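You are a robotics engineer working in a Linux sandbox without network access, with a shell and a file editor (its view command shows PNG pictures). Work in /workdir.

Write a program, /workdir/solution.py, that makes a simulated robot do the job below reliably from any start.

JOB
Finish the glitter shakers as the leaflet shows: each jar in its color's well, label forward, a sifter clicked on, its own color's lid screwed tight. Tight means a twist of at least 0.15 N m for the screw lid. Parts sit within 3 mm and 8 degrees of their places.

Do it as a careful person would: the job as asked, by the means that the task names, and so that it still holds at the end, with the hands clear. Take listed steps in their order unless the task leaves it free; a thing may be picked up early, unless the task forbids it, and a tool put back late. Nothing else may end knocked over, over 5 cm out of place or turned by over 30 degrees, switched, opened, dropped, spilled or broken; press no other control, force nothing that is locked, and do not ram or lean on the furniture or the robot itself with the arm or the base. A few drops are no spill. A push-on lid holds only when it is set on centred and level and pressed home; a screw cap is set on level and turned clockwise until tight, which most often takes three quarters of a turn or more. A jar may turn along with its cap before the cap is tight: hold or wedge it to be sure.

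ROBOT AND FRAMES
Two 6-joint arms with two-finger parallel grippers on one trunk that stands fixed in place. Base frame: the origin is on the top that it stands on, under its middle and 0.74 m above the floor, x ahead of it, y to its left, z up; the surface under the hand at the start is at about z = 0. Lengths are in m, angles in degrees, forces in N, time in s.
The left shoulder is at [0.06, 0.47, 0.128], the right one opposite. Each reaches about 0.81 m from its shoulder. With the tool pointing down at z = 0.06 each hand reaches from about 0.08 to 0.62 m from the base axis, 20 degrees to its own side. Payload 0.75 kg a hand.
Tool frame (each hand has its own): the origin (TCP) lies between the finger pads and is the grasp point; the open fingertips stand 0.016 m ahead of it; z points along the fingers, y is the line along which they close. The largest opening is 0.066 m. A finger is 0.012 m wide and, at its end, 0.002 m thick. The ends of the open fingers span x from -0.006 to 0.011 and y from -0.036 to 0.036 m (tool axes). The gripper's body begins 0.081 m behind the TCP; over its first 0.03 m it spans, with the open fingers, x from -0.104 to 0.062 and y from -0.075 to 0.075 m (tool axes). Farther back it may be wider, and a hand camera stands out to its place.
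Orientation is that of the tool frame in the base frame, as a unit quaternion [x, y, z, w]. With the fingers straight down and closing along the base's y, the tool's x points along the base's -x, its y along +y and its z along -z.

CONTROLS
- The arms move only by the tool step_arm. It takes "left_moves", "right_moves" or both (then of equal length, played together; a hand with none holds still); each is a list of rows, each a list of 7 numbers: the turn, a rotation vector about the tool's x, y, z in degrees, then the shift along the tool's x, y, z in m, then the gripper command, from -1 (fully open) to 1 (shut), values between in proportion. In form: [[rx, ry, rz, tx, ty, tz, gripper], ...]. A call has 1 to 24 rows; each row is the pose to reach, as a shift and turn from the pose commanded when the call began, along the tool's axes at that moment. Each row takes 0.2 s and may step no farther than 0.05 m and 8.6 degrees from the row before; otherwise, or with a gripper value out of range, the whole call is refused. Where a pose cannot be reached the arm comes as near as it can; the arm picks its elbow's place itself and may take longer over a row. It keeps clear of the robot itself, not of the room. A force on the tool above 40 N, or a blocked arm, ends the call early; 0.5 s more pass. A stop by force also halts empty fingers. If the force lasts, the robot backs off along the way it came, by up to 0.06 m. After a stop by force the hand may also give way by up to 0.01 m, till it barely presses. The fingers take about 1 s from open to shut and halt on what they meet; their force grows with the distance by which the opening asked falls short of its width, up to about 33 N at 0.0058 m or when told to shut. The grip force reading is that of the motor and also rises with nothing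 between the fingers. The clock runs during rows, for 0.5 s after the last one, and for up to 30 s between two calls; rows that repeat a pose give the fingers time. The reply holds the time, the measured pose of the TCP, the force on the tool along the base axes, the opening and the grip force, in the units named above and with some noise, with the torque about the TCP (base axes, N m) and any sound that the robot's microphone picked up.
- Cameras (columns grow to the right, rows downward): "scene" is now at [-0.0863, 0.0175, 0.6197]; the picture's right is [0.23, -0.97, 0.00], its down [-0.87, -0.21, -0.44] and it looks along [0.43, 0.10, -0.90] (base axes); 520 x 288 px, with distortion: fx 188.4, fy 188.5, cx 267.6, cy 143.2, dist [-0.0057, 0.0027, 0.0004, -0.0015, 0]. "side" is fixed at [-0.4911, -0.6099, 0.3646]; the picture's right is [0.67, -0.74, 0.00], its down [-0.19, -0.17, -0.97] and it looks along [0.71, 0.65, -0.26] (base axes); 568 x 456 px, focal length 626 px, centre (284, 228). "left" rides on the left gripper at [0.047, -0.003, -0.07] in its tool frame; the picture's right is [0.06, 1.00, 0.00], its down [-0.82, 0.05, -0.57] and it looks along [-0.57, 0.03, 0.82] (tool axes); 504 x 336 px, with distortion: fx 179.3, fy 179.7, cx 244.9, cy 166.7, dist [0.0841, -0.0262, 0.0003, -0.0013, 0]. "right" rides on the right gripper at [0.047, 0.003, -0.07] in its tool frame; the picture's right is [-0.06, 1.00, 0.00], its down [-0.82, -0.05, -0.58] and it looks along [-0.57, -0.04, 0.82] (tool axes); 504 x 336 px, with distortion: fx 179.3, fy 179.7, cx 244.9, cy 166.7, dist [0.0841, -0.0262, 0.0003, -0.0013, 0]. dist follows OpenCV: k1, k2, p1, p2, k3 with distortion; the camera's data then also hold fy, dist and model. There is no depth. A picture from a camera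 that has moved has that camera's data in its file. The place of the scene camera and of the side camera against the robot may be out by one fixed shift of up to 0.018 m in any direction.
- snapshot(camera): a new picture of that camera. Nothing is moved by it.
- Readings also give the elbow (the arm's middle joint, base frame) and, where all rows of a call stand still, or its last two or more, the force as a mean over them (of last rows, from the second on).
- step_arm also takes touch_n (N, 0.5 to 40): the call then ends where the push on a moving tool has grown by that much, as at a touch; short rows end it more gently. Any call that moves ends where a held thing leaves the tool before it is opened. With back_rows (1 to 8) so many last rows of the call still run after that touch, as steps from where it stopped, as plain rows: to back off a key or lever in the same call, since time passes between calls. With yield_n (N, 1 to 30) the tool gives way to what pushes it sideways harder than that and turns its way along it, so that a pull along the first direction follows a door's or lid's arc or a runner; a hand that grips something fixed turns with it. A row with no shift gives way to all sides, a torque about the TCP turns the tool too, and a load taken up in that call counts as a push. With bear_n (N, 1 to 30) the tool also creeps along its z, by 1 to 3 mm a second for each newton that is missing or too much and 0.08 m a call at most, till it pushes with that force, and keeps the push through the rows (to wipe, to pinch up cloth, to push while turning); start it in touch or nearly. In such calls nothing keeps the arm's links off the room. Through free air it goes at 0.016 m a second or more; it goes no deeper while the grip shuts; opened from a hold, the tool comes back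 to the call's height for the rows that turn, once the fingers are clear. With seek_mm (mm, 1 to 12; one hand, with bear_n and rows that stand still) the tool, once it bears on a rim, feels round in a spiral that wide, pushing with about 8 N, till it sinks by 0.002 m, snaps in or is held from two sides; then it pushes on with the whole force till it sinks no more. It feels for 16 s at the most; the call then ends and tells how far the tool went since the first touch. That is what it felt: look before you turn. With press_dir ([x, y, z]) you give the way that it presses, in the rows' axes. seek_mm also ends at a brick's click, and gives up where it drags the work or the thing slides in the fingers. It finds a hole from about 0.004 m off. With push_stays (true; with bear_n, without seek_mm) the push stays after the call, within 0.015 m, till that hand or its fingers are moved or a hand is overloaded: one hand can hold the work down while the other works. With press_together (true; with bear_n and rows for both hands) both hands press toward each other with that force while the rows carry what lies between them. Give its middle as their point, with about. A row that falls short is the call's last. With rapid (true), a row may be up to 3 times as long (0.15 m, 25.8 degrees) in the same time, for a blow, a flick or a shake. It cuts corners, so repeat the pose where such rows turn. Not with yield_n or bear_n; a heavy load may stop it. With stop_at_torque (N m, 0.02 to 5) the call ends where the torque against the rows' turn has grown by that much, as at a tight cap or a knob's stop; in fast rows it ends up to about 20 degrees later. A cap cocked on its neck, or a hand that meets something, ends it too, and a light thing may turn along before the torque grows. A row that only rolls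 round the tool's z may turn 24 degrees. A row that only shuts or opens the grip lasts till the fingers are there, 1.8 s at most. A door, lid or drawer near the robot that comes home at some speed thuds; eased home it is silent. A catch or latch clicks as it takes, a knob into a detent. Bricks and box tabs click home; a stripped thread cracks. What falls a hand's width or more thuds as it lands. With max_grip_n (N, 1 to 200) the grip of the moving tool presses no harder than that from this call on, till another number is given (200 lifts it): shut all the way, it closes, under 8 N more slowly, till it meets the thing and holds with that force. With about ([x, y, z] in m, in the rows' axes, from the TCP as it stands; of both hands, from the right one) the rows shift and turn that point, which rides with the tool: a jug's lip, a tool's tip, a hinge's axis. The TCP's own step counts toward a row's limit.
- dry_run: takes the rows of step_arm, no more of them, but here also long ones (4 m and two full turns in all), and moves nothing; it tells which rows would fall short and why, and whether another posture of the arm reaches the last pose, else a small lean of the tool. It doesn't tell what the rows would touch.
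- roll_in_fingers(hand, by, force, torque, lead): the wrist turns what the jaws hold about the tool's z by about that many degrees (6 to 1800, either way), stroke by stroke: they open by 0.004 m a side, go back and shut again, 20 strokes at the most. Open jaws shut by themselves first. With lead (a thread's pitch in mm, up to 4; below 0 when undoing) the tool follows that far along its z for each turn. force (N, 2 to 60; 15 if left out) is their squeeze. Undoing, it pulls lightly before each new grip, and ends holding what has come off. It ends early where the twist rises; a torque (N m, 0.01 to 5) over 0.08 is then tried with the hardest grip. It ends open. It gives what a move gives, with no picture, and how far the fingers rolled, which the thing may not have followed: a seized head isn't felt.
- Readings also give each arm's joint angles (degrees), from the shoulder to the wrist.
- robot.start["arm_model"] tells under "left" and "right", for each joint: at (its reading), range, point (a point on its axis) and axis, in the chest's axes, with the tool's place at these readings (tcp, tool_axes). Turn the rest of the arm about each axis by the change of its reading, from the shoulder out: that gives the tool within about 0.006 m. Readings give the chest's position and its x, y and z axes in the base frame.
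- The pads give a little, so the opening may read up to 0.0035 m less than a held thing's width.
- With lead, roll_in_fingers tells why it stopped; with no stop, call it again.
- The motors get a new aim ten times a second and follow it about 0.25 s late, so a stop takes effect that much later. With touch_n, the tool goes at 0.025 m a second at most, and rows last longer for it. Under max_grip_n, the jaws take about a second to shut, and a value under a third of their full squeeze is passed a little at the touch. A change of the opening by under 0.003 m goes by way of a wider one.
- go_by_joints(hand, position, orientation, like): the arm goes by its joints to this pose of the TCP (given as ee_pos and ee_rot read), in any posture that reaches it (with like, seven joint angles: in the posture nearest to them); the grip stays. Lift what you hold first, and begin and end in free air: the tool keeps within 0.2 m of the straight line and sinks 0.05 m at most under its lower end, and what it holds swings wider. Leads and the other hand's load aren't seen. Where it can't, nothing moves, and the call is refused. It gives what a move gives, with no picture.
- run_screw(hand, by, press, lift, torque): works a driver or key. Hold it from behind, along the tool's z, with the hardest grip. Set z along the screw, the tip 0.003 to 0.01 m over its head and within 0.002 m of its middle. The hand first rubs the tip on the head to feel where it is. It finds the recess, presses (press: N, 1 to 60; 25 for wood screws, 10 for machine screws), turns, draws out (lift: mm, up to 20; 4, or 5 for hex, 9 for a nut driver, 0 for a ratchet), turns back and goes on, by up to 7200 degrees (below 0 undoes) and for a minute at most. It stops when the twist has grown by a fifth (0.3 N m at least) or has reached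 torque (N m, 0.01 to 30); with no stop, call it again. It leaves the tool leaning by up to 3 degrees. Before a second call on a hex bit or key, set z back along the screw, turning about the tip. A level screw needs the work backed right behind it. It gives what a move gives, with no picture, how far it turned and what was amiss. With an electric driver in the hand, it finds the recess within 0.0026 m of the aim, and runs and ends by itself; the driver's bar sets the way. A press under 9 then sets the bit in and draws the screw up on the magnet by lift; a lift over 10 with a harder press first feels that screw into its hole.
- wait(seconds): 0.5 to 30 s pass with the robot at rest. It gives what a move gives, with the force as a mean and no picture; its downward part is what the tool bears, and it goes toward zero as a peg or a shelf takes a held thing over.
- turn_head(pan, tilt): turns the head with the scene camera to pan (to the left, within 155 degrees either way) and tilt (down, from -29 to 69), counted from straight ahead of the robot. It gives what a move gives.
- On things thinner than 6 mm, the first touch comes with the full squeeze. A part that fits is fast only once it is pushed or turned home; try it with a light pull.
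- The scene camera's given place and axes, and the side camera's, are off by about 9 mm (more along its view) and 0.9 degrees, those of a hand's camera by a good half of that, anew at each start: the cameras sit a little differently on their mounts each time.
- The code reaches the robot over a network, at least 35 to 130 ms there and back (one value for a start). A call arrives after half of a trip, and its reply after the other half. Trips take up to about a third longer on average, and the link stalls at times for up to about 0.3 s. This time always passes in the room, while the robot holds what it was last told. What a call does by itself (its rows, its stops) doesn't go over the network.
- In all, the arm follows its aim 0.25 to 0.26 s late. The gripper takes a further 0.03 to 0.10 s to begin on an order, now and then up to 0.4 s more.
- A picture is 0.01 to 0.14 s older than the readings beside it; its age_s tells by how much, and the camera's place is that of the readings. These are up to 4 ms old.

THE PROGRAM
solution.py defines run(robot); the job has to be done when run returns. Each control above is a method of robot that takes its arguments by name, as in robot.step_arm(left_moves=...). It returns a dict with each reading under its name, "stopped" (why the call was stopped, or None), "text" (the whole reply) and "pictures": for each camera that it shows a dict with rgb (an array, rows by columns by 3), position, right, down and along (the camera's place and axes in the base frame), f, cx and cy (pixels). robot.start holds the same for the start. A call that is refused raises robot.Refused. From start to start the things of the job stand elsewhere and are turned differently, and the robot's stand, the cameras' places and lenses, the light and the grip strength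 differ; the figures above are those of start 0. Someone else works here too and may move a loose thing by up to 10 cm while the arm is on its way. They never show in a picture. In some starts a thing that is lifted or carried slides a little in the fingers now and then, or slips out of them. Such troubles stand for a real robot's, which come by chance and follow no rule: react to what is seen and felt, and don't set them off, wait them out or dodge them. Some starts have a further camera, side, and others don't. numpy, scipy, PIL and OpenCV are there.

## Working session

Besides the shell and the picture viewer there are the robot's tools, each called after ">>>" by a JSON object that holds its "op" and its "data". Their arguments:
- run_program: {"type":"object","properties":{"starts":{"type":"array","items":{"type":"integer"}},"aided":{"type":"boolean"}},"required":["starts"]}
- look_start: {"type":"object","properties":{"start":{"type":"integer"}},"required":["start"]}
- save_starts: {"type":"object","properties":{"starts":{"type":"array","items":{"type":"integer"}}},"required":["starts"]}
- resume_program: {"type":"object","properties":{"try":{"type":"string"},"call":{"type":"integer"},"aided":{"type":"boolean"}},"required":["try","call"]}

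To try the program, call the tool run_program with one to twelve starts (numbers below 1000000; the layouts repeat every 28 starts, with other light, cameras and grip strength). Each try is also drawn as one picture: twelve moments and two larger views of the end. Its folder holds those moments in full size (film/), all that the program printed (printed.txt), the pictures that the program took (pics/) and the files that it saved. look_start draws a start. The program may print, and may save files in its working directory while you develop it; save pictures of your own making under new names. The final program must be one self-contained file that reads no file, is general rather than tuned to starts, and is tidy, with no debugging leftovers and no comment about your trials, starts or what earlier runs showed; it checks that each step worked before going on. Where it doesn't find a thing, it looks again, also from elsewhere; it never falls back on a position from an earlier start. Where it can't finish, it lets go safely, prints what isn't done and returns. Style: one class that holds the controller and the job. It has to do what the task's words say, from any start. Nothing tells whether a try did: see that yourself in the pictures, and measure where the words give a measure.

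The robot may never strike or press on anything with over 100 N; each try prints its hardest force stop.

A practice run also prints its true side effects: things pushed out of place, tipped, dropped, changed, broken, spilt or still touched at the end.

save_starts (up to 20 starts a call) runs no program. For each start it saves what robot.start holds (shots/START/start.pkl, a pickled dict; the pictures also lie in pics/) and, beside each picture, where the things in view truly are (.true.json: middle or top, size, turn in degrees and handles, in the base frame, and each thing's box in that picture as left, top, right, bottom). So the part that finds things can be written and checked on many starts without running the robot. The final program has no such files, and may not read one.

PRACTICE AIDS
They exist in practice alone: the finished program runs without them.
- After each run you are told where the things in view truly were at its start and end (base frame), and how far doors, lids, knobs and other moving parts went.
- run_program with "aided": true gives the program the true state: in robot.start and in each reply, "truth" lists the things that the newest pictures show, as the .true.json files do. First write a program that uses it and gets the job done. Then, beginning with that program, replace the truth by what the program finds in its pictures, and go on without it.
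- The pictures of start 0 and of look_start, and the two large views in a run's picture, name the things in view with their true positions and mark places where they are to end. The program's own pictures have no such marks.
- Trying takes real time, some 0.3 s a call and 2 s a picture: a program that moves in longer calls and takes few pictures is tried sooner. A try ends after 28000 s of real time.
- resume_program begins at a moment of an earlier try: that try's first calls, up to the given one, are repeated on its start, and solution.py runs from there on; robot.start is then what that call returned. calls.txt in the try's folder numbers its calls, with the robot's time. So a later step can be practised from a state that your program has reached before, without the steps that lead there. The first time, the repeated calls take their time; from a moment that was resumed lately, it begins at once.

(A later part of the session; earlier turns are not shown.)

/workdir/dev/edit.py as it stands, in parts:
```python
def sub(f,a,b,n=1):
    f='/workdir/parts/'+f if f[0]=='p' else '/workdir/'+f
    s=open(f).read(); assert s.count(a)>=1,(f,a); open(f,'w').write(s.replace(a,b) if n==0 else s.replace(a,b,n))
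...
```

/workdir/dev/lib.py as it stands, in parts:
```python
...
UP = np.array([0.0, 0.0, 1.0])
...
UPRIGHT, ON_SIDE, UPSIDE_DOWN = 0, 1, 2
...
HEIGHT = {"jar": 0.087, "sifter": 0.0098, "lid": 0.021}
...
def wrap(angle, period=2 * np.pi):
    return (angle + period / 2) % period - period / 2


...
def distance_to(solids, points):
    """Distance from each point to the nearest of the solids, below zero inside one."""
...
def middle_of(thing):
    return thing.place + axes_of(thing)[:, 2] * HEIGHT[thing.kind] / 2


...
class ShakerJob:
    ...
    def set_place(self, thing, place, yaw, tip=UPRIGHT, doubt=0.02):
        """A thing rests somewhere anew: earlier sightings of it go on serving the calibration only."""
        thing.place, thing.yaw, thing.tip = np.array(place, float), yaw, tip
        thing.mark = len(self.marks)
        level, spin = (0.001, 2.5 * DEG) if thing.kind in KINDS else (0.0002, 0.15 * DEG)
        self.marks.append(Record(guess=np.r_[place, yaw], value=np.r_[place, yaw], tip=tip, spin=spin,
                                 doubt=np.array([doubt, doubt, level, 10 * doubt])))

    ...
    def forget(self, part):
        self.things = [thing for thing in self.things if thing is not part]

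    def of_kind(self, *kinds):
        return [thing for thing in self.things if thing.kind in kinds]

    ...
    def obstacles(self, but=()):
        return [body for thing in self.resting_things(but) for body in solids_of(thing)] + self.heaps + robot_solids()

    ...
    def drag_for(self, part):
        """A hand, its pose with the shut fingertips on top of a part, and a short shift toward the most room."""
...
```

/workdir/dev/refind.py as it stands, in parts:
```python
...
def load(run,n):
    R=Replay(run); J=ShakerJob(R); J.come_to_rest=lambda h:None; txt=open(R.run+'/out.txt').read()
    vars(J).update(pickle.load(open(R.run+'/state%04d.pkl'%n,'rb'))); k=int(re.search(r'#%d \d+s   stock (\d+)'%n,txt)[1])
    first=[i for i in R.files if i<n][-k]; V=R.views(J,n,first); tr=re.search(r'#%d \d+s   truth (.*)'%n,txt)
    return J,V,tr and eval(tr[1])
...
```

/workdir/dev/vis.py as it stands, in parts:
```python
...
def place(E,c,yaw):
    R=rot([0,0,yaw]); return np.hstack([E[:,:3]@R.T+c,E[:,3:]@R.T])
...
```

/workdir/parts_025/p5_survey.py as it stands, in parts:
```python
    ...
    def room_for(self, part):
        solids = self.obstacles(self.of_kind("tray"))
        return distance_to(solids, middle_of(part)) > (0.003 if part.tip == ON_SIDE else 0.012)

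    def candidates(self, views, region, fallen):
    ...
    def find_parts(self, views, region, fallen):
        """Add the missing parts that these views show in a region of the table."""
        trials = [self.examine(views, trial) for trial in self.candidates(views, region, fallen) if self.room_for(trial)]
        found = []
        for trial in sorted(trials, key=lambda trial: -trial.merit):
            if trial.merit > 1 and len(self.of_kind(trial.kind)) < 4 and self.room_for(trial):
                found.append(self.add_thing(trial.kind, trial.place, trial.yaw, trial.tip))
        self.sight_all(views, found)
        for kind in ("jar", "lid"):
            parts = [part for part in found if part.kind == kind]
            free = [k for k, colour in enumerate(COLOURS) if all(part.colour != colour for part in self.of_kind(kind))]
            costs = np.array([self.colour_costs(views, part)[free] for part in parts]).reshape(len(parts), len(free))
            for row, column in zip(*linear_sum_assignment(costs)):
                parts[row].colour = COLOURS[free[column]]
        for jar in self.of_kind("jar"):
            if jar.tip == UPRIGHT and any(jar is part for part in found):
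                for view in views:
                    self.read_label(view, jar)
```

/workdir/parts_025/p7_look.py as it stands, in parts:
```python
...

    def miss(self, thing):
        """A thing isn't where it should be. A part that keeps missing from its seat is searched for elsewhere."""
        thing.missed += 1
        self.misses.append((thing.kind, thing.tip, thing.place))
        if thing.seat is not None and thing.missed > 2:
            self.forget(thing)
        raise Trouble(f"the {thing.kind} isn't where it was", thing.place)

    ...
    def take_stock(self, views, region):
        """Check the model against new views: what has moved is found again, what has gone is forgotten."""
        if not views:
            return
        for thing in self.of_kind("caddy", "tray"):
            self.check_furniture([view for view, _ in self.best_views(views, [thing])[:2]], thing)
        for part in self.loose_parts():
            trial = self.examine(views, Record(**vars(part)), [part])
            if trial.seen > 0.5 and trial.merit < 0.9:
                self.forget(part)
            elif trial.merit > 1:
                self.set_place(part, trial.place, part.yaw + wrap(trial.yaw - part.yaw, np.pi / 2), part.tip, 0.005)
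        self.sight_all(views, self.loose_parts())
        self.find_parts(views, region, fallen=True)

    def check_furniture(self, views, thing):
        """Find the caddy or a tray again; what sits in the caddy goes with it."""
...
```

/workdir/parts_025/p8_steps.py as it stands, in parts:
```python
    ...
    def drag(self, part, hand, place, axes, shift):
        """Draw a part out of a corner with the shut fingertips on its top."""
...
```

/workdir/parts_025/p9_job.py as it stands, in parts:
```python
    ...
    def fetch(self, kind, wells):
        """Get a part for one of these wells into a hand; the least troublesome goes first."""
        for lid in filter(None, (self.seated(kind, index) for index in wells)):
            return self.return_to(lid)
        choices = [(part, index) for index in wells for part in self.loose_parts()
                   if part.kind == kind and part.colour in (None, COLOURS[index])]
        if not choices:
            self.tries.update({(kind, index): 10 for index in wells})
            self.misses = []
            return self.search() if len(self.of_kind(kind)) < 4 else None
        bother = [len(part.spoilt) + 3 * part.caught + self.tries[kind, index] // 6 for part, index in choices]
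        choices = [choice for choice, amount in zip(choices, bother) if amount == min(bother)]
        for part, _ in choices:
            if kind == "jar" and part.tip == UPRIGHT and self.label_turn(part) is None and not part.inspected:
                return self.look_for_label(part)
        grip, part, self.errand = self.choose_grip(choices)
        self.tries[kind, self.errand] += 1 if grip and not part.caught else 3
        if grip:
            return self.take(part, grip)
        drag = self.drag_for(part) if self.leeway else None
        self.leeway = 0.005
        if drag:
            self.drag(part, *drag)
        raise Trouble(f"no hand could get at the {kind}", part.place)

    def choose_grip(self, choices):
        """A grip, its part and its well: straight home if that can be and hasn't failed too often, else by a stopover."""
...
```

```bash
cd /workdir/dev; cat > t33.py <<'E'
import pickle,numpy as np
D={**pickle.load(open('../tmp/c1.pkl','rb')),**pickle.load(open('../tmp/c2.pkl','rb'))}
print(len(D))
for run,rows in D.items():
    for kind in ('jar','sifter','lid'):
        t=[r for r in rows if r[0]==kind and r[4]]; f=[r for r in rows if r[0]==kind and not r[5] and r[2]>0.9]
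        lo=min(t,key=lambda r:r[2]) if t else None
        if f or len(t)<4 or lo[2]<1.15 or min(r[3] for r in t)<1: print(run,kind,len(t),'true', ' '.join('%.2f/%.1f'%(r[2],r[3]) for r in t),' FALSE',' '.join('%s %.2f/%.1f'%(r[1][:2],r[2],r[3]) for r in f))
E
python3 t33.py; cd ..; grep -A12 '#757' runs/025_start245/out.txt | cut -c1-300 | tail -14; grep -B12 -A6 '#617' runs/025_start261/out.txt | cut -c1-250 | tail -14
```

```text
36
023_start226 jar 4 true 2.16/5.1 1.93/5.7 1.97/3.9 1.57/4.3  FALSE [0.571 0.205] 0.90/0.6
023_start227 jar 4 true 2.06/5.0 2.09/4.0 2.05/6.2 1.83/3.6  FALSE [0.569 0.233] 1.21/0.7
023_start228 jar 4 true 2.02/4.1 1.96/6.9 1.92/5.8 2.03/6.9  FALSE [0.574 0.23 ] 1.31/0.6
023_start244 jar 4 true 2.02/5.0 2.02/4.7 1.74/7.6 1.44/4.5  FALSE [0.579 0.236] 0.96/0.3
023_start272 jar 4 true 2.13/5.1 1.52/4.4 2.06/4.8 1.94/7.6  FALSE [0.578 0.238] 1.29/0.7
023_start300 jar 4 true 2.18/4.7 2.04/5.0 1.90/7.4 1.52/4.8  FALSE [0.574 0.209] 0.92/0.4
024_start220 jar 4 true 1.82/6.7 2.07/7.5 1.98/5.8 1.69/5.5  FALSE [0.565 0.255] 0.98/0.4
024_start223 jar 4 true 2.11/5.8 2.13/5.8 1.67/7.0 2.00/2.5  FALSE [0.573 0.223] 1.35/0.7
024_start223 lid 5 true 1.76/5.8 1.75/4.4 1.69/3.2 1.46/1.9 0.64/2.5  FALSE 
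024_start236 lid 5 true 1.75/4.4 1.75/6.9 1.47/3.3 1.40/4.6 0.72/3.9  FALSE 
024_start237 lid 5 true 1.75/5.6 1.65/2.7 1.45/5.9 1.40/3.3 0.54/3.2  FALSE 
024_start328 jar 4 true 2.11/5.0 2.06/4.8 1.59/4.5 1.81/7.2  FALSE [0.579 0.236] 1.44/0.6
025_start232 jar 4 true 2.08/5.0 1.89/3.8 1.98/6.4 1.40/2.1  FALSE [0.574 0.239] 1.09/0.3
025_start254 jar 4 true 2.04/5.5 1.77/5.1 1.44/4.4 1.85/3.9  FALSE [0.575 0.23 ] 1.45/0.7
025_start356 jar 4 true 2.10/4.9 2.04/5.0 1.63/3.7 1.98/7.5  FALSE [0.578 0.235] 1.14/0.6
Trying again, as the fingers met something on their way down to the sifter.
#757 991s TROUBLE the fingers met something on their way down to the sifter
#777 1029s   locate cad True 0.96 [0.13 0.02 0.02] z 0.1
#777 1029s   locate tra True 0.97 [ 0.39  0.37 -0.01] z -0.0
#777 1029s   forget lidpu
#777 1029s   stock 4 lidgr(246,-238) sif(255,-15) lidwh(-1,-233) lidpi(96,-172) lidpu(218,-28)
#777 1029s TAKE sif left for 3 gap 54 h 2.5 pitch 0 [254.97 -14.83  -0.56]
#785 1055s   locate sif True 0.90 [-0.14  0.5  -0.05] z -0.6
#785 1055s   locate lidpu True 0.83 [ 0.29 -0.18 -0.79] z -0.8
#790 1060s   lower [12.25  1.  ] off [ 0.08 -1.16  2.37] Fz 0.7 
#804 1074s   shut True 33.8 gf 33
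#805 1074s DELIVER 3
#809 1081s   load  [-0.53  0.25  1.26]
#809 1081s   locate jarpu True 0.75 [1.37 0.11 0.43] z 10.5
#600 804s   lower [-6.] off [-0.53 -0.28 -4.27] Fz 1.1 
#602 806s   lower [-9.] off [-0.49 -0.36 -6.95] Fz 4.4 
#604 808s   lower [-12.] off [-0.67 -0.81 -8.05] Fz 13.7 
#606 810s   lower [-15.] off [-1.28 -0.85 -8.25] Fz 18.4 
#609 813s TAKE sif right for 0 gap 54 h 2.5 pitch 0 [ 521.44 -252.94    0.06]
#617 830s   locate sif False 0.25 [0. 0. 0.] z 0.1
Trying again, as the sifter isn't where it was.
#617 830s TROUBLE the sifter isn't where it was
#635 857s   locate cad True 0.85 [ 0.11 -0.02  0.01] z 0.0
#635 857s   locate tra True 0.99 [ 0.24  0.68 -0.09] z 0.0
#635 857s   locate tra True 0.97 [-0.13  0.35  0.04] z -0.0
#635 857s   forget sif
#635 857s   stock 4 lidgr(272,-183) lidpu(346,-193) lidwh(324,-27) sif(406,-32) lidpi(207,-347) sif(606,-254)
#635 857s TAKE sif right for 0 gap 54 h 2.5 pitch 0 [405.64 -31.98  -0.31]
```

```bash
cd /workdir; export OMP_NUM_THREADS=1; python3 - <<'E'
exec(open('dev/edit.py').read())
sub('p5_survey.py','''        solids = self.obstacles(self.of_kind("tray"))
        return distance_to(solids, middle_of(part)) > (0.003 if part.tip == ON_SIDE else 0.012)
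''','''        solids, middle = self.obstacles(self.of_kind("tray")), middle_of(part)
        if part.tip == ON_SIDE:
            return distance_to(solids, middle) > 0.003
        return distance_to(solids, middle + np.outer([0, 0.4], UP * HEIGHT[part.kind])).min() > 0.012
''')
sub('p5_survey.py','''        for trial in sorted(trials, key=lambda trial: -trial.merit):
''','''        for trial in sorted(trials, key=lambda trial: -trial.merit * trial.seen / (trial.seen + 0.5)):
''')
sub('p5_survey.py','''        """Add the missing parts that these views show in a region of the table."""
''','''        """Add the missing parts that these views show in a region of the table, those best borne out first."""
''')
sub('p7_look.py','''    def miss(self, thing):
        """A thing isn't where it should be. A part that keeps missing from its seat is searched for elsewhere."""
        thing.missed += 1
        self.misses.append((thing.kind, thing.tip, thing.place))
''','''    def doubt(self, thing):
        """Ask for clearer proof from now on that such a thing is at this place."""
        thing.missed += 1
        self.misses.append((thing.kind, thing.tip, thing.place))

    def miss(self, thing):
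        """A thing isn't where it should be. A part that keeps missing from its seat is searched for elsewhere."""
        self.doubt(thing)
''')
sub('p7_look.py','''            if trial.seen > 0.5 and trial.merit < 0.9:
                self.forget(part)
            elif trial.merit > 1:
                self.set_place(part, trial.place, part.yaw + wrap(trial.yaw - part.yaw, np.pi / 2), part.tip, 0.005)
''','''            if trial.merit > 1:
                part.missed = 0
                self.set_place(part, trial.place, part.yaw + wrap(trial.yaw - part.yaw, np.pi / 2), part.tip, 0.005)
            elif part.missed or trial.seen > 0.5 and trial.merit < 0.9:
                self.forget(part)
''')
sub('p9_job.py','''        drag = self.drag_for(part) if self.leeway else None
        self.leeway = 0.005
        if drag:
            self.drag(part, *drag)
        raise''','''        drag = self.drag_for(part) if self.leeway else None
        if drag:
            self.drag(part, *drag)
        elif self.leeway:
            self.doubt(part)
        self.leeway = 0.005
        raise''')
E
grep -n 'def doubt\|self.doubt\|\.doubt' parts/*.py; cat parts/p8_steps.py
```

```text
parts/p4_core.py:233:        doubt = np.concatenate([ARM_DOUBT, ARM_DOUBT, SCENE_DOUBT] + [mark.doubt for mark in self.marks])
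parts/p7_look.py:18:    def doubt(self, thing):
parts/p7_look.py:25:        self.doubt(thing)
parts/p9_job.py:41:            self.doubt(part)

    # -- Handling the parts --------------------------------------------------------------------

    def lower(self, hand, place, axes, heights):
        """Bring the tool down to these heights over a pose until it is held up; gives its height then."""
        for height in heights:
            for _ in range(3):
                self.reach(hand, place + UP * height, axes, free=False)
                if self.pose(hand)[0][2] - place[2] > height + 0.002:
                    self.come_to_rest(hand)
                left = self.pose(hand)[0][2] - place[2]
                if left < height + 0.0025 or self.upward_force(hand) > 3:
                    break
            if left > height + 0.004:
                break
        return left

    def shut_on(self, hand, kind):
        """Shut the fingers; True if they then hold something of that kind's width."""
        self.relax(hand)
        self.set_gap(hand, 0)
        return -0.003 < self.gap(hand) - GRIPPED[kind] < 0.0015

    def approach(self, part, grip):
        """Bring the open fingers round a part; False if a close look shows that this grip no longer suits."""
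        hand, hover = grip.hand, HOVER[part.kind]
        self.set_gap(hand, grip.gap)
        place, axes = self.grip_pose(grip, part)
        view = self.view_from(hand, (place + UP * hover, axes))
        if not self.locate(view, part, 0.016):
            part.spoilt.append(grip)
            self.miss(part)
        if self.is_wrong_way_up(view, part):
            over = resting(part.kind, UPSIDE_DOWN - part.tip, self.floor_under(part), part.yaw)
            self.set_place(part, over.place, over.yaw, over.tip, 0.003)
            return False
        for thing in self.of_kind("tray") + self.loose_parts():
            if thing is not part and distance_to(solids_of(thing), middle_of(part)) < 0.04:
                self.locate(view, thing, 0.005)
        place, axes = self.grip_pose(grip, part)
        if self.grip_room(hand, part, place, axes, grip.gap) < 0:
            return False
        self.settle(hand, place + UP * hover * 0.8, axes, within=0.001)
        part.spoilt.append(grip)
        left = self.lower(hand, place, axes, [hover * 0.35, 0.001])
        if left > 0.007 or left > 0.004 and self.lower(hand, place, axes, [-0.003]) > 0.004:
            raise Trouble(f"the fingers met something on their way down to the {part.kind}", part.place)
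        self.settle(hand, place, axes, within=0.0005)
        return True

    def take(self, part, grip):
        """Pick a part up."""
        hand, arm = grip.hand, self.arms[grip.hand]
        if not self.approach(part, grip):
            return
        here, frame = self.pose(hand)
        if not self.shut_on(hand, part.kind):
            self.set_gap(hand, grip.gap)
            raise Trouble(f"the fingers didn't get a good hold of the {part.kind}", part.place)
        if part.caught:
            self.hold_tray_down(OTHER[hand], grip.prop)
            self.pull_loose(hand, min(2 + 20 * grip.prop.leverage, 13))
            self.push_off(part, grip)
            raise Trouble(f"the {part.kind} had to be worked off a tray's rim", part.place)
        arm.load, arm.hold = part, ((part.place - here) @ frame * [1, 0, 1], grip.hold[1])
        arm.pressed, arm.balked = False, False
        part.label, part.spoilt = np.roll(part.label, -round(grip.turn / (np.pi / 2))), []
        self.rise(hand, 0.015)
        part.caught = self.sticks(hand, part)
        if part.caught:
            self.lower(hand, here, frame, [0.007, 0])
            self.release(hand, part.place, part.yaw + grip.turn, part.tip)
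            raise Trouble(f"a {part.kind} sticks on a tray's rim", part.place)

    def hold_tray_down(self, hand, prop):
        self.arms[hand].out = True
        self.set_gap(hand, 0)
        self.cross(hand, prop.way[-1], prop.axes)
        self.glide(hand, prop.way[0] + UP * 0.008, prop.axes, 0.015)
        for depth in np.arange(0, 0.05, 0.005):
            self.reach(hand, prop.way[0] - UP * depth, prop.axes, free=False)
            if self.upward_force(hand) > 21:
                break

    def withdraw(self, hand):
        """Draw the helping hand back along its fingers and park it."""
        self.relax(hand)
        place, axes = self.pose(hand)
        self.glide(hand, *self.raised(hand, place - axes[:, 2] * 0.1, axes, 0), 0.015)
        self.use(OTHER[hand])
        self.set_gap(hand, OPEN)

    def pull_loose(self, hand, force):
        """Keep a steady pull on what the fingers grip until it gives."""
        (place, axes), lead, pull = self.pose(hand), 0.0, 0.0
        for _ in range(90):
            if pull < force:
                lead += 0.0015
                self.reach(hand, place + UP * lead, axes, free=False)
            self.command(hand, self.arms[hand].aim, "wait", seconds=2)
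            before, pull = pull, -self.upward_force(hand)
            if pull < before - 2.5 or lead > (0.004 if pull < 6 else 0.025):
                break

    def push_off(self, part, grip):
        """Open the fingers round a loosened part and sweep it off its rim, to the side with more room."""
        hand = grip.hand
        self.relax(hand)
        self.set_gap(hand, WIDTH[part.kind] + 0.008)
        place, axes = self.pose(hand)
        place[2] = TRAY_RIM + 0.003 - TIP * axes[2, 2]
        shifts = np.outer([1, -1], axes[:, 1] * [1, 1, 0]) * (WIDTH[part.kind] / 2 + 0.016)
        others = [part, *self.of_kind("tray")]
        shift = shifts[self.clearance(hand, place + shifts, np.tile(axes, (2, 1, 1)), self.gap(hand), others).argmax()]
        self.reach(hand, place, axes, free=False)
        self.drive(hand, place + np.outer(np.linspace(0.05, 1, 20), shift), np.tile(axes, (20, 1, 1)))
        self.forget(part)

    def drag(self, part, hand, place, axes, shift):
        """Draw a part out of a corner with the shut fingertips on its top."""
        before = part.place
        self.locate(self.view_from(hand, (place + UP * 0.04, axes)), part, 0.012)
        place = place + (part.place - before) * [1, 1, 0]
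        self.set_gap(hand, 0)
        self.settle(hand, place + UP * 0.015, axes, within=0.001)
        if self.lower(hand, place, axes, [0.005, -0.004]) < 0.005:
            self.drive(hand, place - UP * 0.004 + np.outer(np.linspace(0.1, 1, 10), shift), np.tile(axes, (10, 1, 1)))
            self.set_place(part, part.place + shift, part.yaw, part.tip)
        self.rise(hand, 0.04)

    def release(self, hand, place, yaw, tip=UPRIGHT, seat=None):
        arm, part = self.arms[hand], self.arms[hand].load
        self.relax(hand)
        arm.load, part.seat, part.inspected, part.missed, self.leeway = None, seat, False, 0, 0.0
        self.set_place(part, place, yaw, tip, 0.003)
        self.set_gap(hand, WIDTH[part.kind] + 0.009)

    def stand(self, hand, stood):
        """Set the carried part down as planned. Held up early at a second spot too, it has slid in the fingers."""
        arm = self.arms[hand]
        self.see_load(self.view_from(hand, tool_for(arm.hold, stood.place + UP * 0.035, axes_of(stood))))
        heights = [0.026, 0.018, 0.01, 0.004, -0.002]
        if self.lower(hand, *tool_for(arm.hold, stood.place, axes_of(stood)), heights) > 0.005 and not arm.balked:
            arm.balked = True
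            self.heaps.append(cylinder(middle_of(stood) * [1, 1, 0], 0.02, 0.02))
            raise Trouble(f"something is in the way of the {stood.kind}", stood.place)
        self.release(hand, stood.place, stood.yaw, stood.tip)
        self.rise(hand, HOVER[stood.kind])

    def line_up(self, hand, index, yaw):
        """Look at the carried part and at its well, jar or sifter; gives the part's pose where they meet."""
        arm, part = self.arms[hand], self.arms[hand].load
        under = self.caddy if part.kind == "jar" else self.seated(KINDS[KINDS.index(part.kind) - 1], index)
        place, axes = tool_for(arm.hold, self.seat_of(part.kind, index), upright(yaw))
        peeks = [self.raised(hand, place + axes @ np.add(PEEK[part.kind], [0, aside, 0]), axes, 0) for aside in (0, 0.06, -0.06)]
        peeks.sort(key=lambda pose: self.clearance(hand, *pose, self.gap(hand), load=(part.kind, arm.hold)) < 0.004)
        for pose in peeks[:2]:
            view = self.view_from(hand, pose)
            self.see_load(view)
            if self.locate(view, under, 0.005):
                break
            self.check_furniture([view], self.caddy)
            if self.locate(view, under, 0.012):
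                break
        else:
            self.miss(under)
        if part.kind == "jar":
            return self.seat_of("jar", index) + UP * WELL_DEPTH, upright(self.home_yaws(part)[0])
        return under.place + UP * HEIGHT[under.kind], upright(yaw)

    def hover(self, hand, foot, frame):
        """Bring the carried part just over a pose and see whether it has slid meanwhile; gives the tool's pose there."""
        arm, hold = self.arms[hand], self.arms[hand].hold
        self.see_load(self.view_from(hand, self.raised(hand, *tool_for(hold, foot + UP * 0.018, frame), 0)))
        if arm.hold[0][2] < hold[0][2] + 0.0025:
            arm.hold = hold
        return tool_for(arm.hold, foot, frame)

    def engage(self, hand, index, yaw):
        """Lower the carried part a little way into or over its seat, feeling round if it stands on the rim."""
        arm = self.arms[hand]
        place, axes = self.hover(hand, *self.line_up(hand, index, yaw))
        self.reach(hand, *self.raised(hand, place + UP * 0.011, axes, 0))
        arm.pressed, self.sounds = True, ""
        for spot in place + PROBES @ axes.T:
            self.settle(hand, spot + UP * 0.005, axes, arm.hold[0], 0.0005)
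            if all(self.lower(hand, spot, axes, [-depth]) < 0.0025 - depth for depth in (0.003, 0.006)):
                return spot, axes
            if self.pose(hand)[0][2] > spot[2] + 0.008:
                break
            self.reach(hand, spot + UP * 0.007, axes, free=False)
        raise Trouble(f"the {arm.load.kind} keeps standing on the rim of its seat", self.caddy.place)

    def insert(self, hand, index, yaw):
        """Lower the carried jar to the floor of its well."""
        jar = self.arms[hand].load
        place, axes = self.engage(hand, index, yaw)
        if self.lower(hand, place, axes, [-0.013, -0.021, -0.002 - WELL_DEPTH]) > 0.005 - WELL_DEPTH:
            raise Trouble(f"the {jar.colour} jar didn't go into its well", self.caddy.place)
        self.release(hand, self.seat_of("jar", index), self.home_yaws(jar)[0], seat=index)
        jar.home = True
        self.rise(hand, HOVER["jar"])

    def click_on(self, hand, index, yaw):
        """Press the carried sifter onto a jar until it snaps, and a little more."""
        sifter = self.arms[hand].load
        place, axes = self.engage(hand, index, yaw)
        for depth in np.arange(0.009, 0.025, 0.003):
            snapped = "snap" in self.sounds
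            left = self.lower(hand, place, axes, [-depth])
            if snapped or left + depth > 0.009:
                break
        if "snap" not in self.sounds:
            raise Trouble(f"the sifter didn't click onto the {COLOURS[index]} jar", self.caddy.place)
        self.release(hand, self.seat_of("sifter", index), yaw, seat=index)
        sifter.home = True
        self.rise(hand, HOVER["sifter"])

    def set_on(self, hand, index, yaw):
        """Set the carried lid over the sifter onto its jar's thread. Lifted from there, it would bring the jar along."""
        place, axes = self.engage(hand, index, yaw)
        short = max(self.lower(hand, place, axes, [-0.011, -0.017]) + 0.012, 0)
        self.release(hand, self.load_pose(hand)[0] - UP * short, yaw, seat=index)

    def roll(self, hand, angle, pace, sink=0.0, **stop):
        """Roll the wrist alone, in steps of about that pace, while the tool sinks by that much."""
        arm = self.arms[hand]
        share = np.linspace(0, 1, int(abs(angle) / pace) + 2)[1:]
        rows = np.outer(share, [0, 0, angle / DEG, 0, 0, sink, 0]) + np.eye(7)[6] * arm.grip
        place, axes = forward(arm.aim)[:2]
        aim = inverse(place + axes[:, 2] * sink, axes @ turn(2, angle))
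        arm.way[5] = np.sign(angle)
        return self.command(hand, aim, "step_arm", **{hand + "_moves": rows.tolist()}, **stop)

    def wrist_range(self, hand, lid):
        """How far the wrist can roll back and on from where it is, with the fingers round a lid."""
        place, axes = self.pose(hand)
        now = self.read_joints(hand)[5]
        stack = [thing for thing in self.things if thing.seat == lid.seat]
        ends = []
        for end in (JOINT_LOW[5] + 3 * DEG, JOINT_HIGH[5] - 3 * DEG):
            angles = np.linspace(0, end - now, 30)
            room = self.clearance(hand, np.tile(place, (30, 1)), axes @ turn(2, angles), WIDTH["lid"] + 0.009, stack)
            ends.append(angles[max(np.argmax(np.r_[room < min(0.005, room[0]), True]) - 1, 0)])
        return ends

    def stroke(self, hand, lid, sense):
        """Grip a lid afresh and turn it on (1) or off (-1) as far as the wrist goes; True if it resists twice running."""
        back, on = self.wrist_range(hand, lid)
        self.roll(hand, back if sense > 0 else on, 23 * DEG)
        self.settle(hand, lid.place + UP * (TIP + GRIP_HEIGHTS["lid"][0]), downward(yaw_of(self.pose(hand)[1])))
        if not self.shut_on(hand, "lid"):
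            raise Trouble(f"the fingers didn't get a good hold of the {lid.colour} lid", lid.place)
        height, left, stops = self.pose(hand)[0][2], on - back, 0
        while left > 20 * DEG and stops < 2:
            if stops or left == on - back:
                place, axes = self.pose(hand)
                self.reach(hand, place - UP * 0.003, axes, free=False)
            start, angle = self.read_joints(hand)[5], sense * left / np.ceil(left / (92 * DEG))
            stopped = self.roll(hand, angle, 4 * DEG, LEAD * angle, stop_at_torque=TIGHT * (1 if sense > 0 else 1.5))["stopped"]
            turned = abs(self.read_joints(hand)[5] - start)
            left, lid.turned = left - max(turned, 5 * DEG), lid.turned + sense * turned
            stops = 0 if not stopped else stops + 1 if turned < 15 * DEG else 1
        self.relax(hand)
        self.set_place(lid, lid.place + UP * (self.pose(hand)[0][2] - height), lid.yaw, doubt=0.002)
        self.set_gap(hand, WIDTH["lid"] + 0.009)
        return stops == 2

    def screw(self, hand, lid):
        """Screw a lid tight while the square well holds its jar. One that resists too soon is cocked and starts anew."""
        for _ in range(8):
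            if self.stroke(hand, lid, 1):
                if lid.turned > LEAST_TURN:
                    lid.home = True
                    return self.rise(hand, HOVER["lid"])
                self.stroke(hand, lid, -1)
                lid.turned = 0.0
        raise Trouble(f"the {lid.colour} lid doesn't get tight", lid.place)

    def return_to(self, lid):
        """Go on with a lid that sits on its jar but isn't tight."""
        self.tries["lid", lid.seat] += 4
        grips = [grip for hand in HANDS for grip in self.grips(hand, lid, [0])]
        grip = max(grips, key=lambda grip: grip.merit, default=None)
        if grip and self.approach(lid, grip):
            self.set_gap(grip.hand, WIDTH["lid"] + 0.009)
            self.screw(grip.hand, lid)
```

```bash
cd /workdir; cat parts/p4_core.py
```

```text
# ---------------------------------------------------------------------------------------------


class Trouble(Exception):
    """A step didn't work out; spot tells where a new look may help."""

    def __init__(self, reason, spot=None):
        super().__init__(reason)
        self.spot = spot


class Refusal(Trouble):
    """The robot turned a call down, and nothing moved."""


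class ShakerJob:
    """The controller of the two arms and the job that they do."""

    def __init__(self, robot):
        self.robot = robot
        self.state = robot.start
        self.sounds = ""
        self.errors = np.zeros(40)
        self.marks, self.sightings, self.things, self.heaps, self.misses = [], [], [], [], []
        self.caddy = None
        self.working = None
        self.errand = None
        self.tries = Counter()
        self.searches = 0
        self.leeway = 0.0
        self.arms = {}
        for hand in HANDS:
            place, axes = self.read_pose(hand)
            camera = make_view(hand, robot.start["pictures"][hand])
            self.arms[hand] = Record(
                mount=(axes.T @ (camera.place - place), axes.T @ camera.axes), aim=None, way=np.zeros(6),
                trim=np.zeros((2, 6)), grip=-1.0, load=None, hold=None, pressed=False, balked=False,
                out=False, fingers_known=False)

    # -- What the robot reads, and what that means in truth ------------------------------------

    def call(self, control, **arguments):
        try:
            reply = getattr(self.robot, control)(**arguments)
        except self.robot.Refused as refusal:
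            raise Refusal(f"{control} was refused: {refusal}") from refusal
        if "left_ee_pos" in reply:
            self.state = reply
            self.sounds += "".join(row for row in reply["text"].splitlines() if row.startswith("heard"))
        return reply

    def read_pose(self, hand):
        return np.array(self.state[hand + "_ee_pos"]), Rotation.from_quat(self.state[hand + "_ee_rot"]).as_matrix()

    def read_joints(self, hand):
        place, axes = self.read_pose(hand)
        return inverse(place - SHOULDER[hand], axes)

    def gap(self, hand):
        return self.state[hand + "_finger_gap"]

    def upward_force(self, hand):
        return self.state[hand + "_wrist_force"][2]

    def true_arm(self, hand, joints):
        """As forward, but in the base frame and with the arm's errors allowed for."""
        errors = self.errors[ERRORS_OF[hand]]
        place, axes, points, lines = forward(joints + joint_errors(joints, errors))
        base = SHOULDER[hand] + errors[8:11]
        return place + base, axes, points + base, lines

    def pose(self, hand):
        return self.true_arm(hand, self.read_joints(hand))[:2]

    def load_pose(self, hand):
        (place, axes), hold = self.pose(hand), self.arms[hand].hold
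        return place + axes @ hold[0], axes @ hold[1]

    def joints_for(self, hand, place, axes):
        """What the joints read when the tool truly has that pose."""
        errors = self.errors[ERRORS_OF[hand]]
        joints = inverse(place - SHOULDER[hand] - errors[8:11], axes)
        return joints - joint_errors(joints, errors)

    def camera_on(self, hand, place, axes):
        errors, mount = self.errors[ERRORS_OF[hand]], self.arms[hand].mount
        return place + apply(axes, mount[0] + errors[11:14]), axes @ rotation(errors[14:17]) @ mount[1]

    def camera_of(self, name, reading):
        """A camera's true pose, and how it shifts and turns with each of its errors."""
        if name == "scene":
            errors = self.errors[ERRORS_OF[name]]
            place, axes = reading
            return place + axes @ errors[:3], axes @ rotation(errors[3:]), np.kron(np.eye(2), axes)
        tool_place, tool, points, lines = self.true_arm(name, reading)
        place, axes = self.camera_on(name, tool_place, tool)
        joints = np.vstack([np.cross(lines, place - points).T, lines.T])
        return place, axes, np.c_[joints, joints[:, 1:3] * levers(reading), np.eye(6)[:, :3], np.kron(np.eye(2), tool)]

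    # -- The model of the table ----------------------------------------------------------------

    def add_thing(self, kind, place, yaw, tip=UPRIGHT, half=None):
        thing = Record(kind=kind, colour=None, half=half, seat=None, home=False, label=np.zeros(4), inspected=False,
                       spoilt=[], missed=0, turned=0.0, caught=False)
        self.things.append(thing)
        self.set_place(thing, place, yaw, tip)
        return thing

    def set_place(self, thing, place, yaw, tip=UPRIGHT, doubt=0.02):
        """A thing rests somewhere anew: earlier sightings of it go on serving the calibration only."""
        thing.place, thing.yaw, thing.tip = np.array(place, float), yaw, tip
        thing.mark = len(self.marks)
        level, spin = (0.001, 2.5 * DEG) if thing.kind in KINDS else (0.0002, 0.15 * DEG)
        self.marks.append(Record(guess=np.r_[place, yaw], value=np.r_[place, yaw], tip=tip, spin=spin,
                                 doubt=np.array([doubt, doubt, level, 10 * doubt])))

    def loosen(self, thing, doubt):
        """A thing may have shifted on its level by about that much."""
        self.set_place(thing, [*thing.place[:2], self.marks[thing.mark].guess[2]], thing.yaw, thing.tip, doubt)

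    def forget(self, part):
        self.things = [thing for thing in self.things if thing is not part]

    def of_kind(self, *kinds):
        return [thing for thing in self.things if thing.kind in kinds]

    def resting_things(self, but=()):
        left_out = [*but, *(arm.load for arm in self.arms.values())]
        return [thing for thing in self.things if not any(thing is other for other in left_out)]

    def loose_parts(self):
        return [thing for thing in self.resting_things() if thing.kind in KINDS and thing.seat is None]

    def obstacles(self, but=()):
        return [body for thing in self.resting_things(but) for body in solids_of(thing)] + self.heaps + robot_solids()

    def floor_under(self, part):
        """The point under a part's middle on which it rests: of the table, a tray, the caddy's top or a well."""
        spot = middle_of(part) * [1, 1, 0]
        under = [thing.kind for thing in self.of_kind("tray", "caddy") if distance_to([footprint(thing)], spot) < 0]
        if "caddy" in under:
            return spot + UP * (WELL_FLOOR if part.place[2] < 0.018 else CADDY[2])
        return spot + UP * (TRAY_FLOOR if under else 0)

    def seated(self, kind, index):
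        return next((thing for thing in self.of_kind(kind) if thing.seat == index), None)

    def seat_of(self, kind, index):
        """Where a part's foot is when it is home in or over that well."""
        return self.caddy.place + axes_of(self.caddy) @ well_offset(index) + UP * (WELL_FLOOR + SEAT_HEIGHT[kind])

    # -- Sightings and calibration -------------------------------------------------------------

    def picture(self, name):
        if name in HANDS:
            self.come_to_rest(name)
        view = make_view(name, self.call("snapshot", camera=name)["pictures"][name])
        view.reading = view.place, view.axes
        if name in HANDS:
            view.reading, view.gap = self.read_joints(name), self.gap(name)
        view.screens = []
        for hand, arm in self.arms.items():
            view.screens += self.arm_solids(hand, self.read_joints(hand)) if hand != name else []
            view.screens += part_solids(arm.load.kind, *self.load_pose(hand), 0.001) if arm.load else []
        self.aim_views([view])
        return view

    def aim_views(self, views):
        """Give views their cameras' poses as they are now known."""
        for view in views:
            view.place, view.axes, _ = self.camera_of(view.name, view.reading)
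            if view.name in HANDS:
                view.tool = self.true_arm(view.name, view.reading)[:2]
                mask_fingers(view, view.tool, view.gap, 3 if self.arms[view.name].fingers_known else 14)

    def arm_solids(self, hand, joints):
        place, axes, points, _ = self.true_arm(hand, joints)
        return [rod(points[1], points[2], 0.045), rod(points[2], points[4], 0.04),
                solid(place + axes @ [-0.02, 0, -0.16], axes, [0.085, 0.075, 0.08]),
                solid(place + axes @ [0, 0, -0.032], axes, [0.022, 0.068, 0.05])]

    def screens(self, view, but=()):
        """What may hide a thing in that view."""
        return self.obstacles([*but, *self.of_kind("tray")]) + view.screens

    def visible_outline(self, view, thing, but=()):
        """The part of a thing's outline that this view should show, and what share of it that is."""
        axes = axes_of(thing)
        edges = outline(thing, (view.place - thing.place) @ axes)
        points, pixels, _ = drawn(view, edges, thing.place, axes)
        seen = in_picture(view, pixels)
        if seen.any():
            seen &= ~hidden(view.place, points + UP * 0.0005, self.screens(view, [thing, *but]))
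        return edges[seen], seen.mean()

    def fit(self, view, thing, reach):
        """A thing's outline fitted within reach of where it is expected, if enough of it is in view."""
        edges, share = self.visible_outline(view, thing)
        if share < (0.4 if thing.kind in KINDS else 0.12) or len(edges) < 14:
            return None
        axes = axes_of(thing)
        tilt = (0.2 if thing.kind in KINDS else 1) * DEG
        return fit_outline(view, edges, best_place(view, edges, thing.place, axes, reach), axes,
                           [0.005, 0.005, 0.0015, tilt, tilt, 6 * DEG])

    def sight(self, view, thing, reach=0.004):
        fit = self.fit(view, thing, reach)
        if fit and fit.share > 0.6:
            self.keep_sighting(view, thing.mark, fit)

    def sight_all(self, views, things, reach=0.004):
        for view in views:
            for thing in things:
                if view.name == "scene" or sharpness(view, thing.place + UP * 0.02):
                    self.sight(view, thing, reach)
        self.adjust()
        self.aim_views(views)

    def keep_sighting(self, view, mark, fit):
        """Store a fit in its camera's frame, as rows of a least squares problem."""
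        values, vectors = np.linalg.eigh(fit.weights + 1e-6 * np.eye(6))
        root = np.sqrt(np.maximum(values, 1e-6))
        rows, aims = (vectors * root).T, vectors.T @ fit.pull / root
        spin = 0.15 * DEG if mark is None else self.marks[mark].spin
        slack = np.r_[[0.0002 + 0.002 * norm(fit.place - view.place)] * 3, 0.15 * DEG, 0.15 * DEG, spin]
        soften = np.linalg.inv(np.linalg.cholesky(np.eye(6) + (rows * slack**2) @ rows.T))
        self.sightings.append(Record(
            name=view.name, reading=view.reading, mark=mark, place=(fit.place - view.place) @ view.axes,
            axes=view.axes.T @ fit.axes, rows=soften @ rows @ np.kron(np.eye(2), view.axes), aims=soften @ aims))

    def adjust(self, rounds=2):
        """Find the robot's errors and the things' places that agree best with all sightings."""
        doubt = np.concatenate([ARM_DOUBT, ARM_DOUBT, SCENE_DOUBT] + [mark.doubt for mark in self.marks])
        for _ in range(rounds):
            off = np.concatenate([self.errors] + [mark.value - mark.guess for mark in self.marks])
            matrix, pull = np.diag(1 / doubt**2), -off / doubt**2
            cameras = {}
            for seen in self.sightings:
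                if id(seen.reading) not in cameras:
                    cameras[id(seen.reading)] = self.camera_of(seen.name, seen.reading)
                columns, slopes, miss = self.sighting_terms(seen, *cameras[id(seen.reading)])
                weight = 1 / (1 + miss @ miss / 25)
                matrix[np.ix_(columns, columns)] += weight * slopes.T @ slopes
                pull[columns] -= weight * slopes.T @ miss
            step = np.linalg.solve(matrix, pull)
            self.errors += step[:40]
            for mark, change in zip(self.marks, step[40:].reshape(-1, 4)):
                mark.value += change
        for thing in self.things:
            value = self.marks[thing.mark].value
            thing.place, thing.yaw = value[:3].copy(), value[3]

    def sighting_terms(self, seen, eye, camera, effects):
        """The unknowns that a sighting bears on, its slopes against them and its present misfit."""
        columns = np.arange(40)[ERRORS_OF[seen.name]]
        if seen.mark is None:
            place, axes = self.true_arm(seen.name, seen.reading)[:2]
            columns, effects, own = columns[11:], effects[:, 11:], np.zeros((6, 0))
        else:
            mark = self.marks[seen.mark]
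            place, axes = mark.value[:3], upright(mark.value[3], mark.tip)
            columns, own = np.r_[columns, 40 + 4 * seen.mark + np.arange(4)], np.eye(6)[:, [0, 1, 2, 5]]
        slopes = np.c_[-np.vstack([effects[:3] + np.cross(effects[3:].T, place - eye).T, effects[3:]]), own]
        twist = cv2.Rodrigues(camera.T @ axes @ seen.axes.T)[0][:, 0]
        miss = seen.rows @ np.r_[(place - eye) @ camera - seen.place, twist] - seen.aims
        return columns, seen.rows @ np.kron(np.eye(2), camera.T) @ slopes, miss

    def sight_fingers(self, hand, views):
        """Tie a hand's camera to its fingertips: they stay dark while the background changes."""
        view = Record(**vars(views[-1]))
        view.smooth = np.max([other.smooth for other in views], axis=0)
        view.smooth = np.minimum(view.smooth, np.percentile(view.smooth[:100], 10))
        view.clear = np.ones_like(view.clear)
        edges = finger_outline(view.gap)
        fit = fit_outline(view, edges, *view.tool, [0.005] * 3 + [0.7 * DEG] * 3, (16, 12, 8, 5, 3, 2, 1.5, 1.5))
        if fit.share > 0.8:
            self.keep_sighting(view, None, fit)
            self.arms[hand].fingers_known = True

    # -- Driving the arms ----------------------------------------------------------------------

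    def lag(self, hand, joints, way):
        """How far a joint's aim has to lead it when it last moved that way: sag and friction."""
        shoulder, elbow = levers(joints)
        sag = np.array([0, -0.05 - 1.25 * shoulder, -0.45 * elbow, 0, 0, 0])
        friction = np.array([0.16, 0.28 + 0.65 * shoulder, 0.36, 0.12, 0.15, 0.15])
        back, forth = self.arms[hand].trim
        return (sag + friction * way) * DEG + back * (1 - way) / 2 + forth * (1 + way) / 2

    def lead(self, hand, joints, aim, wanted):
        """Where the joints will be and what to aim them at, on the way to the wanted angles."""
        arm = self.arms[hand]
        turns_back = (wanted - joints) * arm.way < 0
        moves = np.abs(wanted - joints) > np.where(turns_back, [0.05, 0.12, 0.08, 0.12, 0.12, 0.4], 0.04) * DEG
        arm.way = np.where(moves, np.sign(wanted - joints), arm.way)
        return np.where(moves, wanted, joints), np.where(moves, wanted + self.lag(hand, wanted, arm.way), aim)

    def command(self, hand, aim, control, /, **arguments):
        """A call that leaves an arm with that aim, unless it is stopped; the load has to stay in hand."""
        arm = self.arms[hand]
        reply = self.call(control, **arguments)
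        arm.aim = None if "out of reach" in reply["text"] else aim
        for halted in self.arms.values() if reply["stopped"] else ():
            halted.aim = None
        if arm.load and self.gap(hand) < GRIPPED[arm.load.kind] / 2:
            raise Trouble(f"the {arm.load.kind} slipped out of the fingers")
        if reply["stopped"] and "stop_at_torque" not in arguments:
            raise Trouble(f"the {hand} arm was stopped: {reply['stopped']}")
        return reply

    def come_to_rest(self, hand):
        """An arm creeps on after a move, which would blur what its readings and pictures tell."""
        for _ in range(6):
            before = self.read_pose(hand)[0]
            self.command(hand, self.arms[hand].aim, "wait", seconds=0.5)
            if norm(self.read_pose(hand)[0] - before) < 0.0004:
                break

    def send(self, hand, aim):
        """Give the joints a new aim nearby: directly, which is exact, or else by rows."""
        place, axes = forward(aim)[:2]
        try:
            self.command(hand, aim, "go_by_joints", hand=hand, position=(place + SHOULDER[hand]).tolist(),
                         orientation=Rotation.from_matrix(axes).as_quat().tolist(), like=self.state[hand + "_joint angles"])
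        except Refusal:
            self.step_through(hand, [aim])

    def step_through(self, hand, goals):
        """Take the joints' aim through these goals, by rows no longer than they may be."""
        arm = self.arms[hand]
        aims = [self.read_joints(hand) if arm.aim is None else arm.aim]
        for goal in goals:
            (here, frame), (there, turned) = forward(aims[-1])[:2], forward(goal)[:2]
            parts = int(max(norm(there - here) / 0.047, norm(rotation_vector(frame.T @ turned)) / (8.1 * DEG))) + 1
            aims += list(np.linspace(aims[-1], goal, parts + 1)[1:])
        for first in range(0, len(aims) - 1, 24):
            if first and arm.aim is None:
                raise Trouble(f"the {hand} arm fell short on its way")
            batch = np.array(aims[first:first + 25])
            places, frames = forward(batch)[:2]
            rows = np.c_[rotation_vector(frames[0].T @ frames) / DEG, (places - places[0]) @ frames[0], np.full(len(batch), arm.grip)]
            self.command(hand, batch[-1], "step_arm", **{hand + "_moves": rows[1:].tolist()})

    def relax(self, hand):
        """Aim an arm at where it is, so that it neither presses nor creeps."""
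        joints = self.read_joints(hand)
        self.arms[hand].way = np.zeros(6)
        self.send(hand, joints + self.lag(hand, joints, 0))

    def reach(self, hand, place, axes, free=True):
        """A short, exact move. In free air, the joints' lag is learnt from it."""
        arm = self.arms[hand]
        if arm.aim is None:
            self.relax(hand)
        start = self.read_joints(hand)
        wanted, aim = self.lead(hand, start, arm.aim, self.joints_for(hand, place, axes))
        self.send(hand, aim)
        if free:
            self.come_to_rest(hand)
        miss = wanted - self.read_joints(hand)
        if free and np.abs(miss).max() < 1.2 * DEG:
            arm.trim += 0.7 * miss * (wanted != start) * (arm.way == np.array([[-1], [1]]))
            arm.trim = np.clip(arm.trim, -0.6 * DEG, 0.6 * DEG)

    def settle(self, hand, place, axes, point=np.zeros(3), within=0.0006):
        """Nudge the tool until a point that rides with it is that close to its goal; height counts for less."""
        for _ in range(5):
            here, frame = self.pose(hand)
            if norm((place + axes @ point - here - frame @ point) * [1, 1, 0.4]) < within:
                break
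            self.reach(hand, place, axes)

    def drive(self, hand, places, axes):
        """Take the tool through these poses, about one a row."""
        arm = self.arms[hand]
        if arm.aim is None:
            self.relax(hand)
        joints, aims = self.read_joints(hand), [arm.aim]
        for wanted in self.joints_for(hand, places, axes):
            joints, aim = self.lead(hand, joints, aims[-1], wanted)
            aims.append(aim)
        self.step_through(hand, aims[1:])

    def route(self, hand, start, goal, step):
        """Poses from one to another: round the shoulder, or joint by joint where that would pass a joint's end."""
        places, axes = swing(start, goal, SHOULDER[hand], step)
        if self.within_reach(hand, places, axes).all() or not self.within_reach(hand, *goal):
            return places, axes
        first, last = self.joints_for(hand, *start), self.joints_for(hand, *goal)
        count = max(len(places), int(np.abs(last - first).max() / (7 * DEG)))
        return self.true_arm(hand, np.linspace(first, last, count + 1)[1:])[:2]

    def glide(self, hand, place, axes, step=0.035):
        self.drive(hand, *self.route(hand, self.pose(hand), (place, axes), step))

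    def rise(self, hand, height):
        """Lift the hand straight up, as far as it reaches."""
        place, axes = self.pose(hand)
        self.glide(hand, *self.raised(hand, place, axes, place[2] + height), 0.015)

    def set_gap(self, hand, gap):
        arm = self.arms[hand]
        arm.grip = float(np.clip(1 - 2 * gap / OPEN, -1, 1))
        self.command(hand, arm.aim, "step_arm", **{hand + "_moves": [[0.0] * 6 + [arm.grip]]})
```

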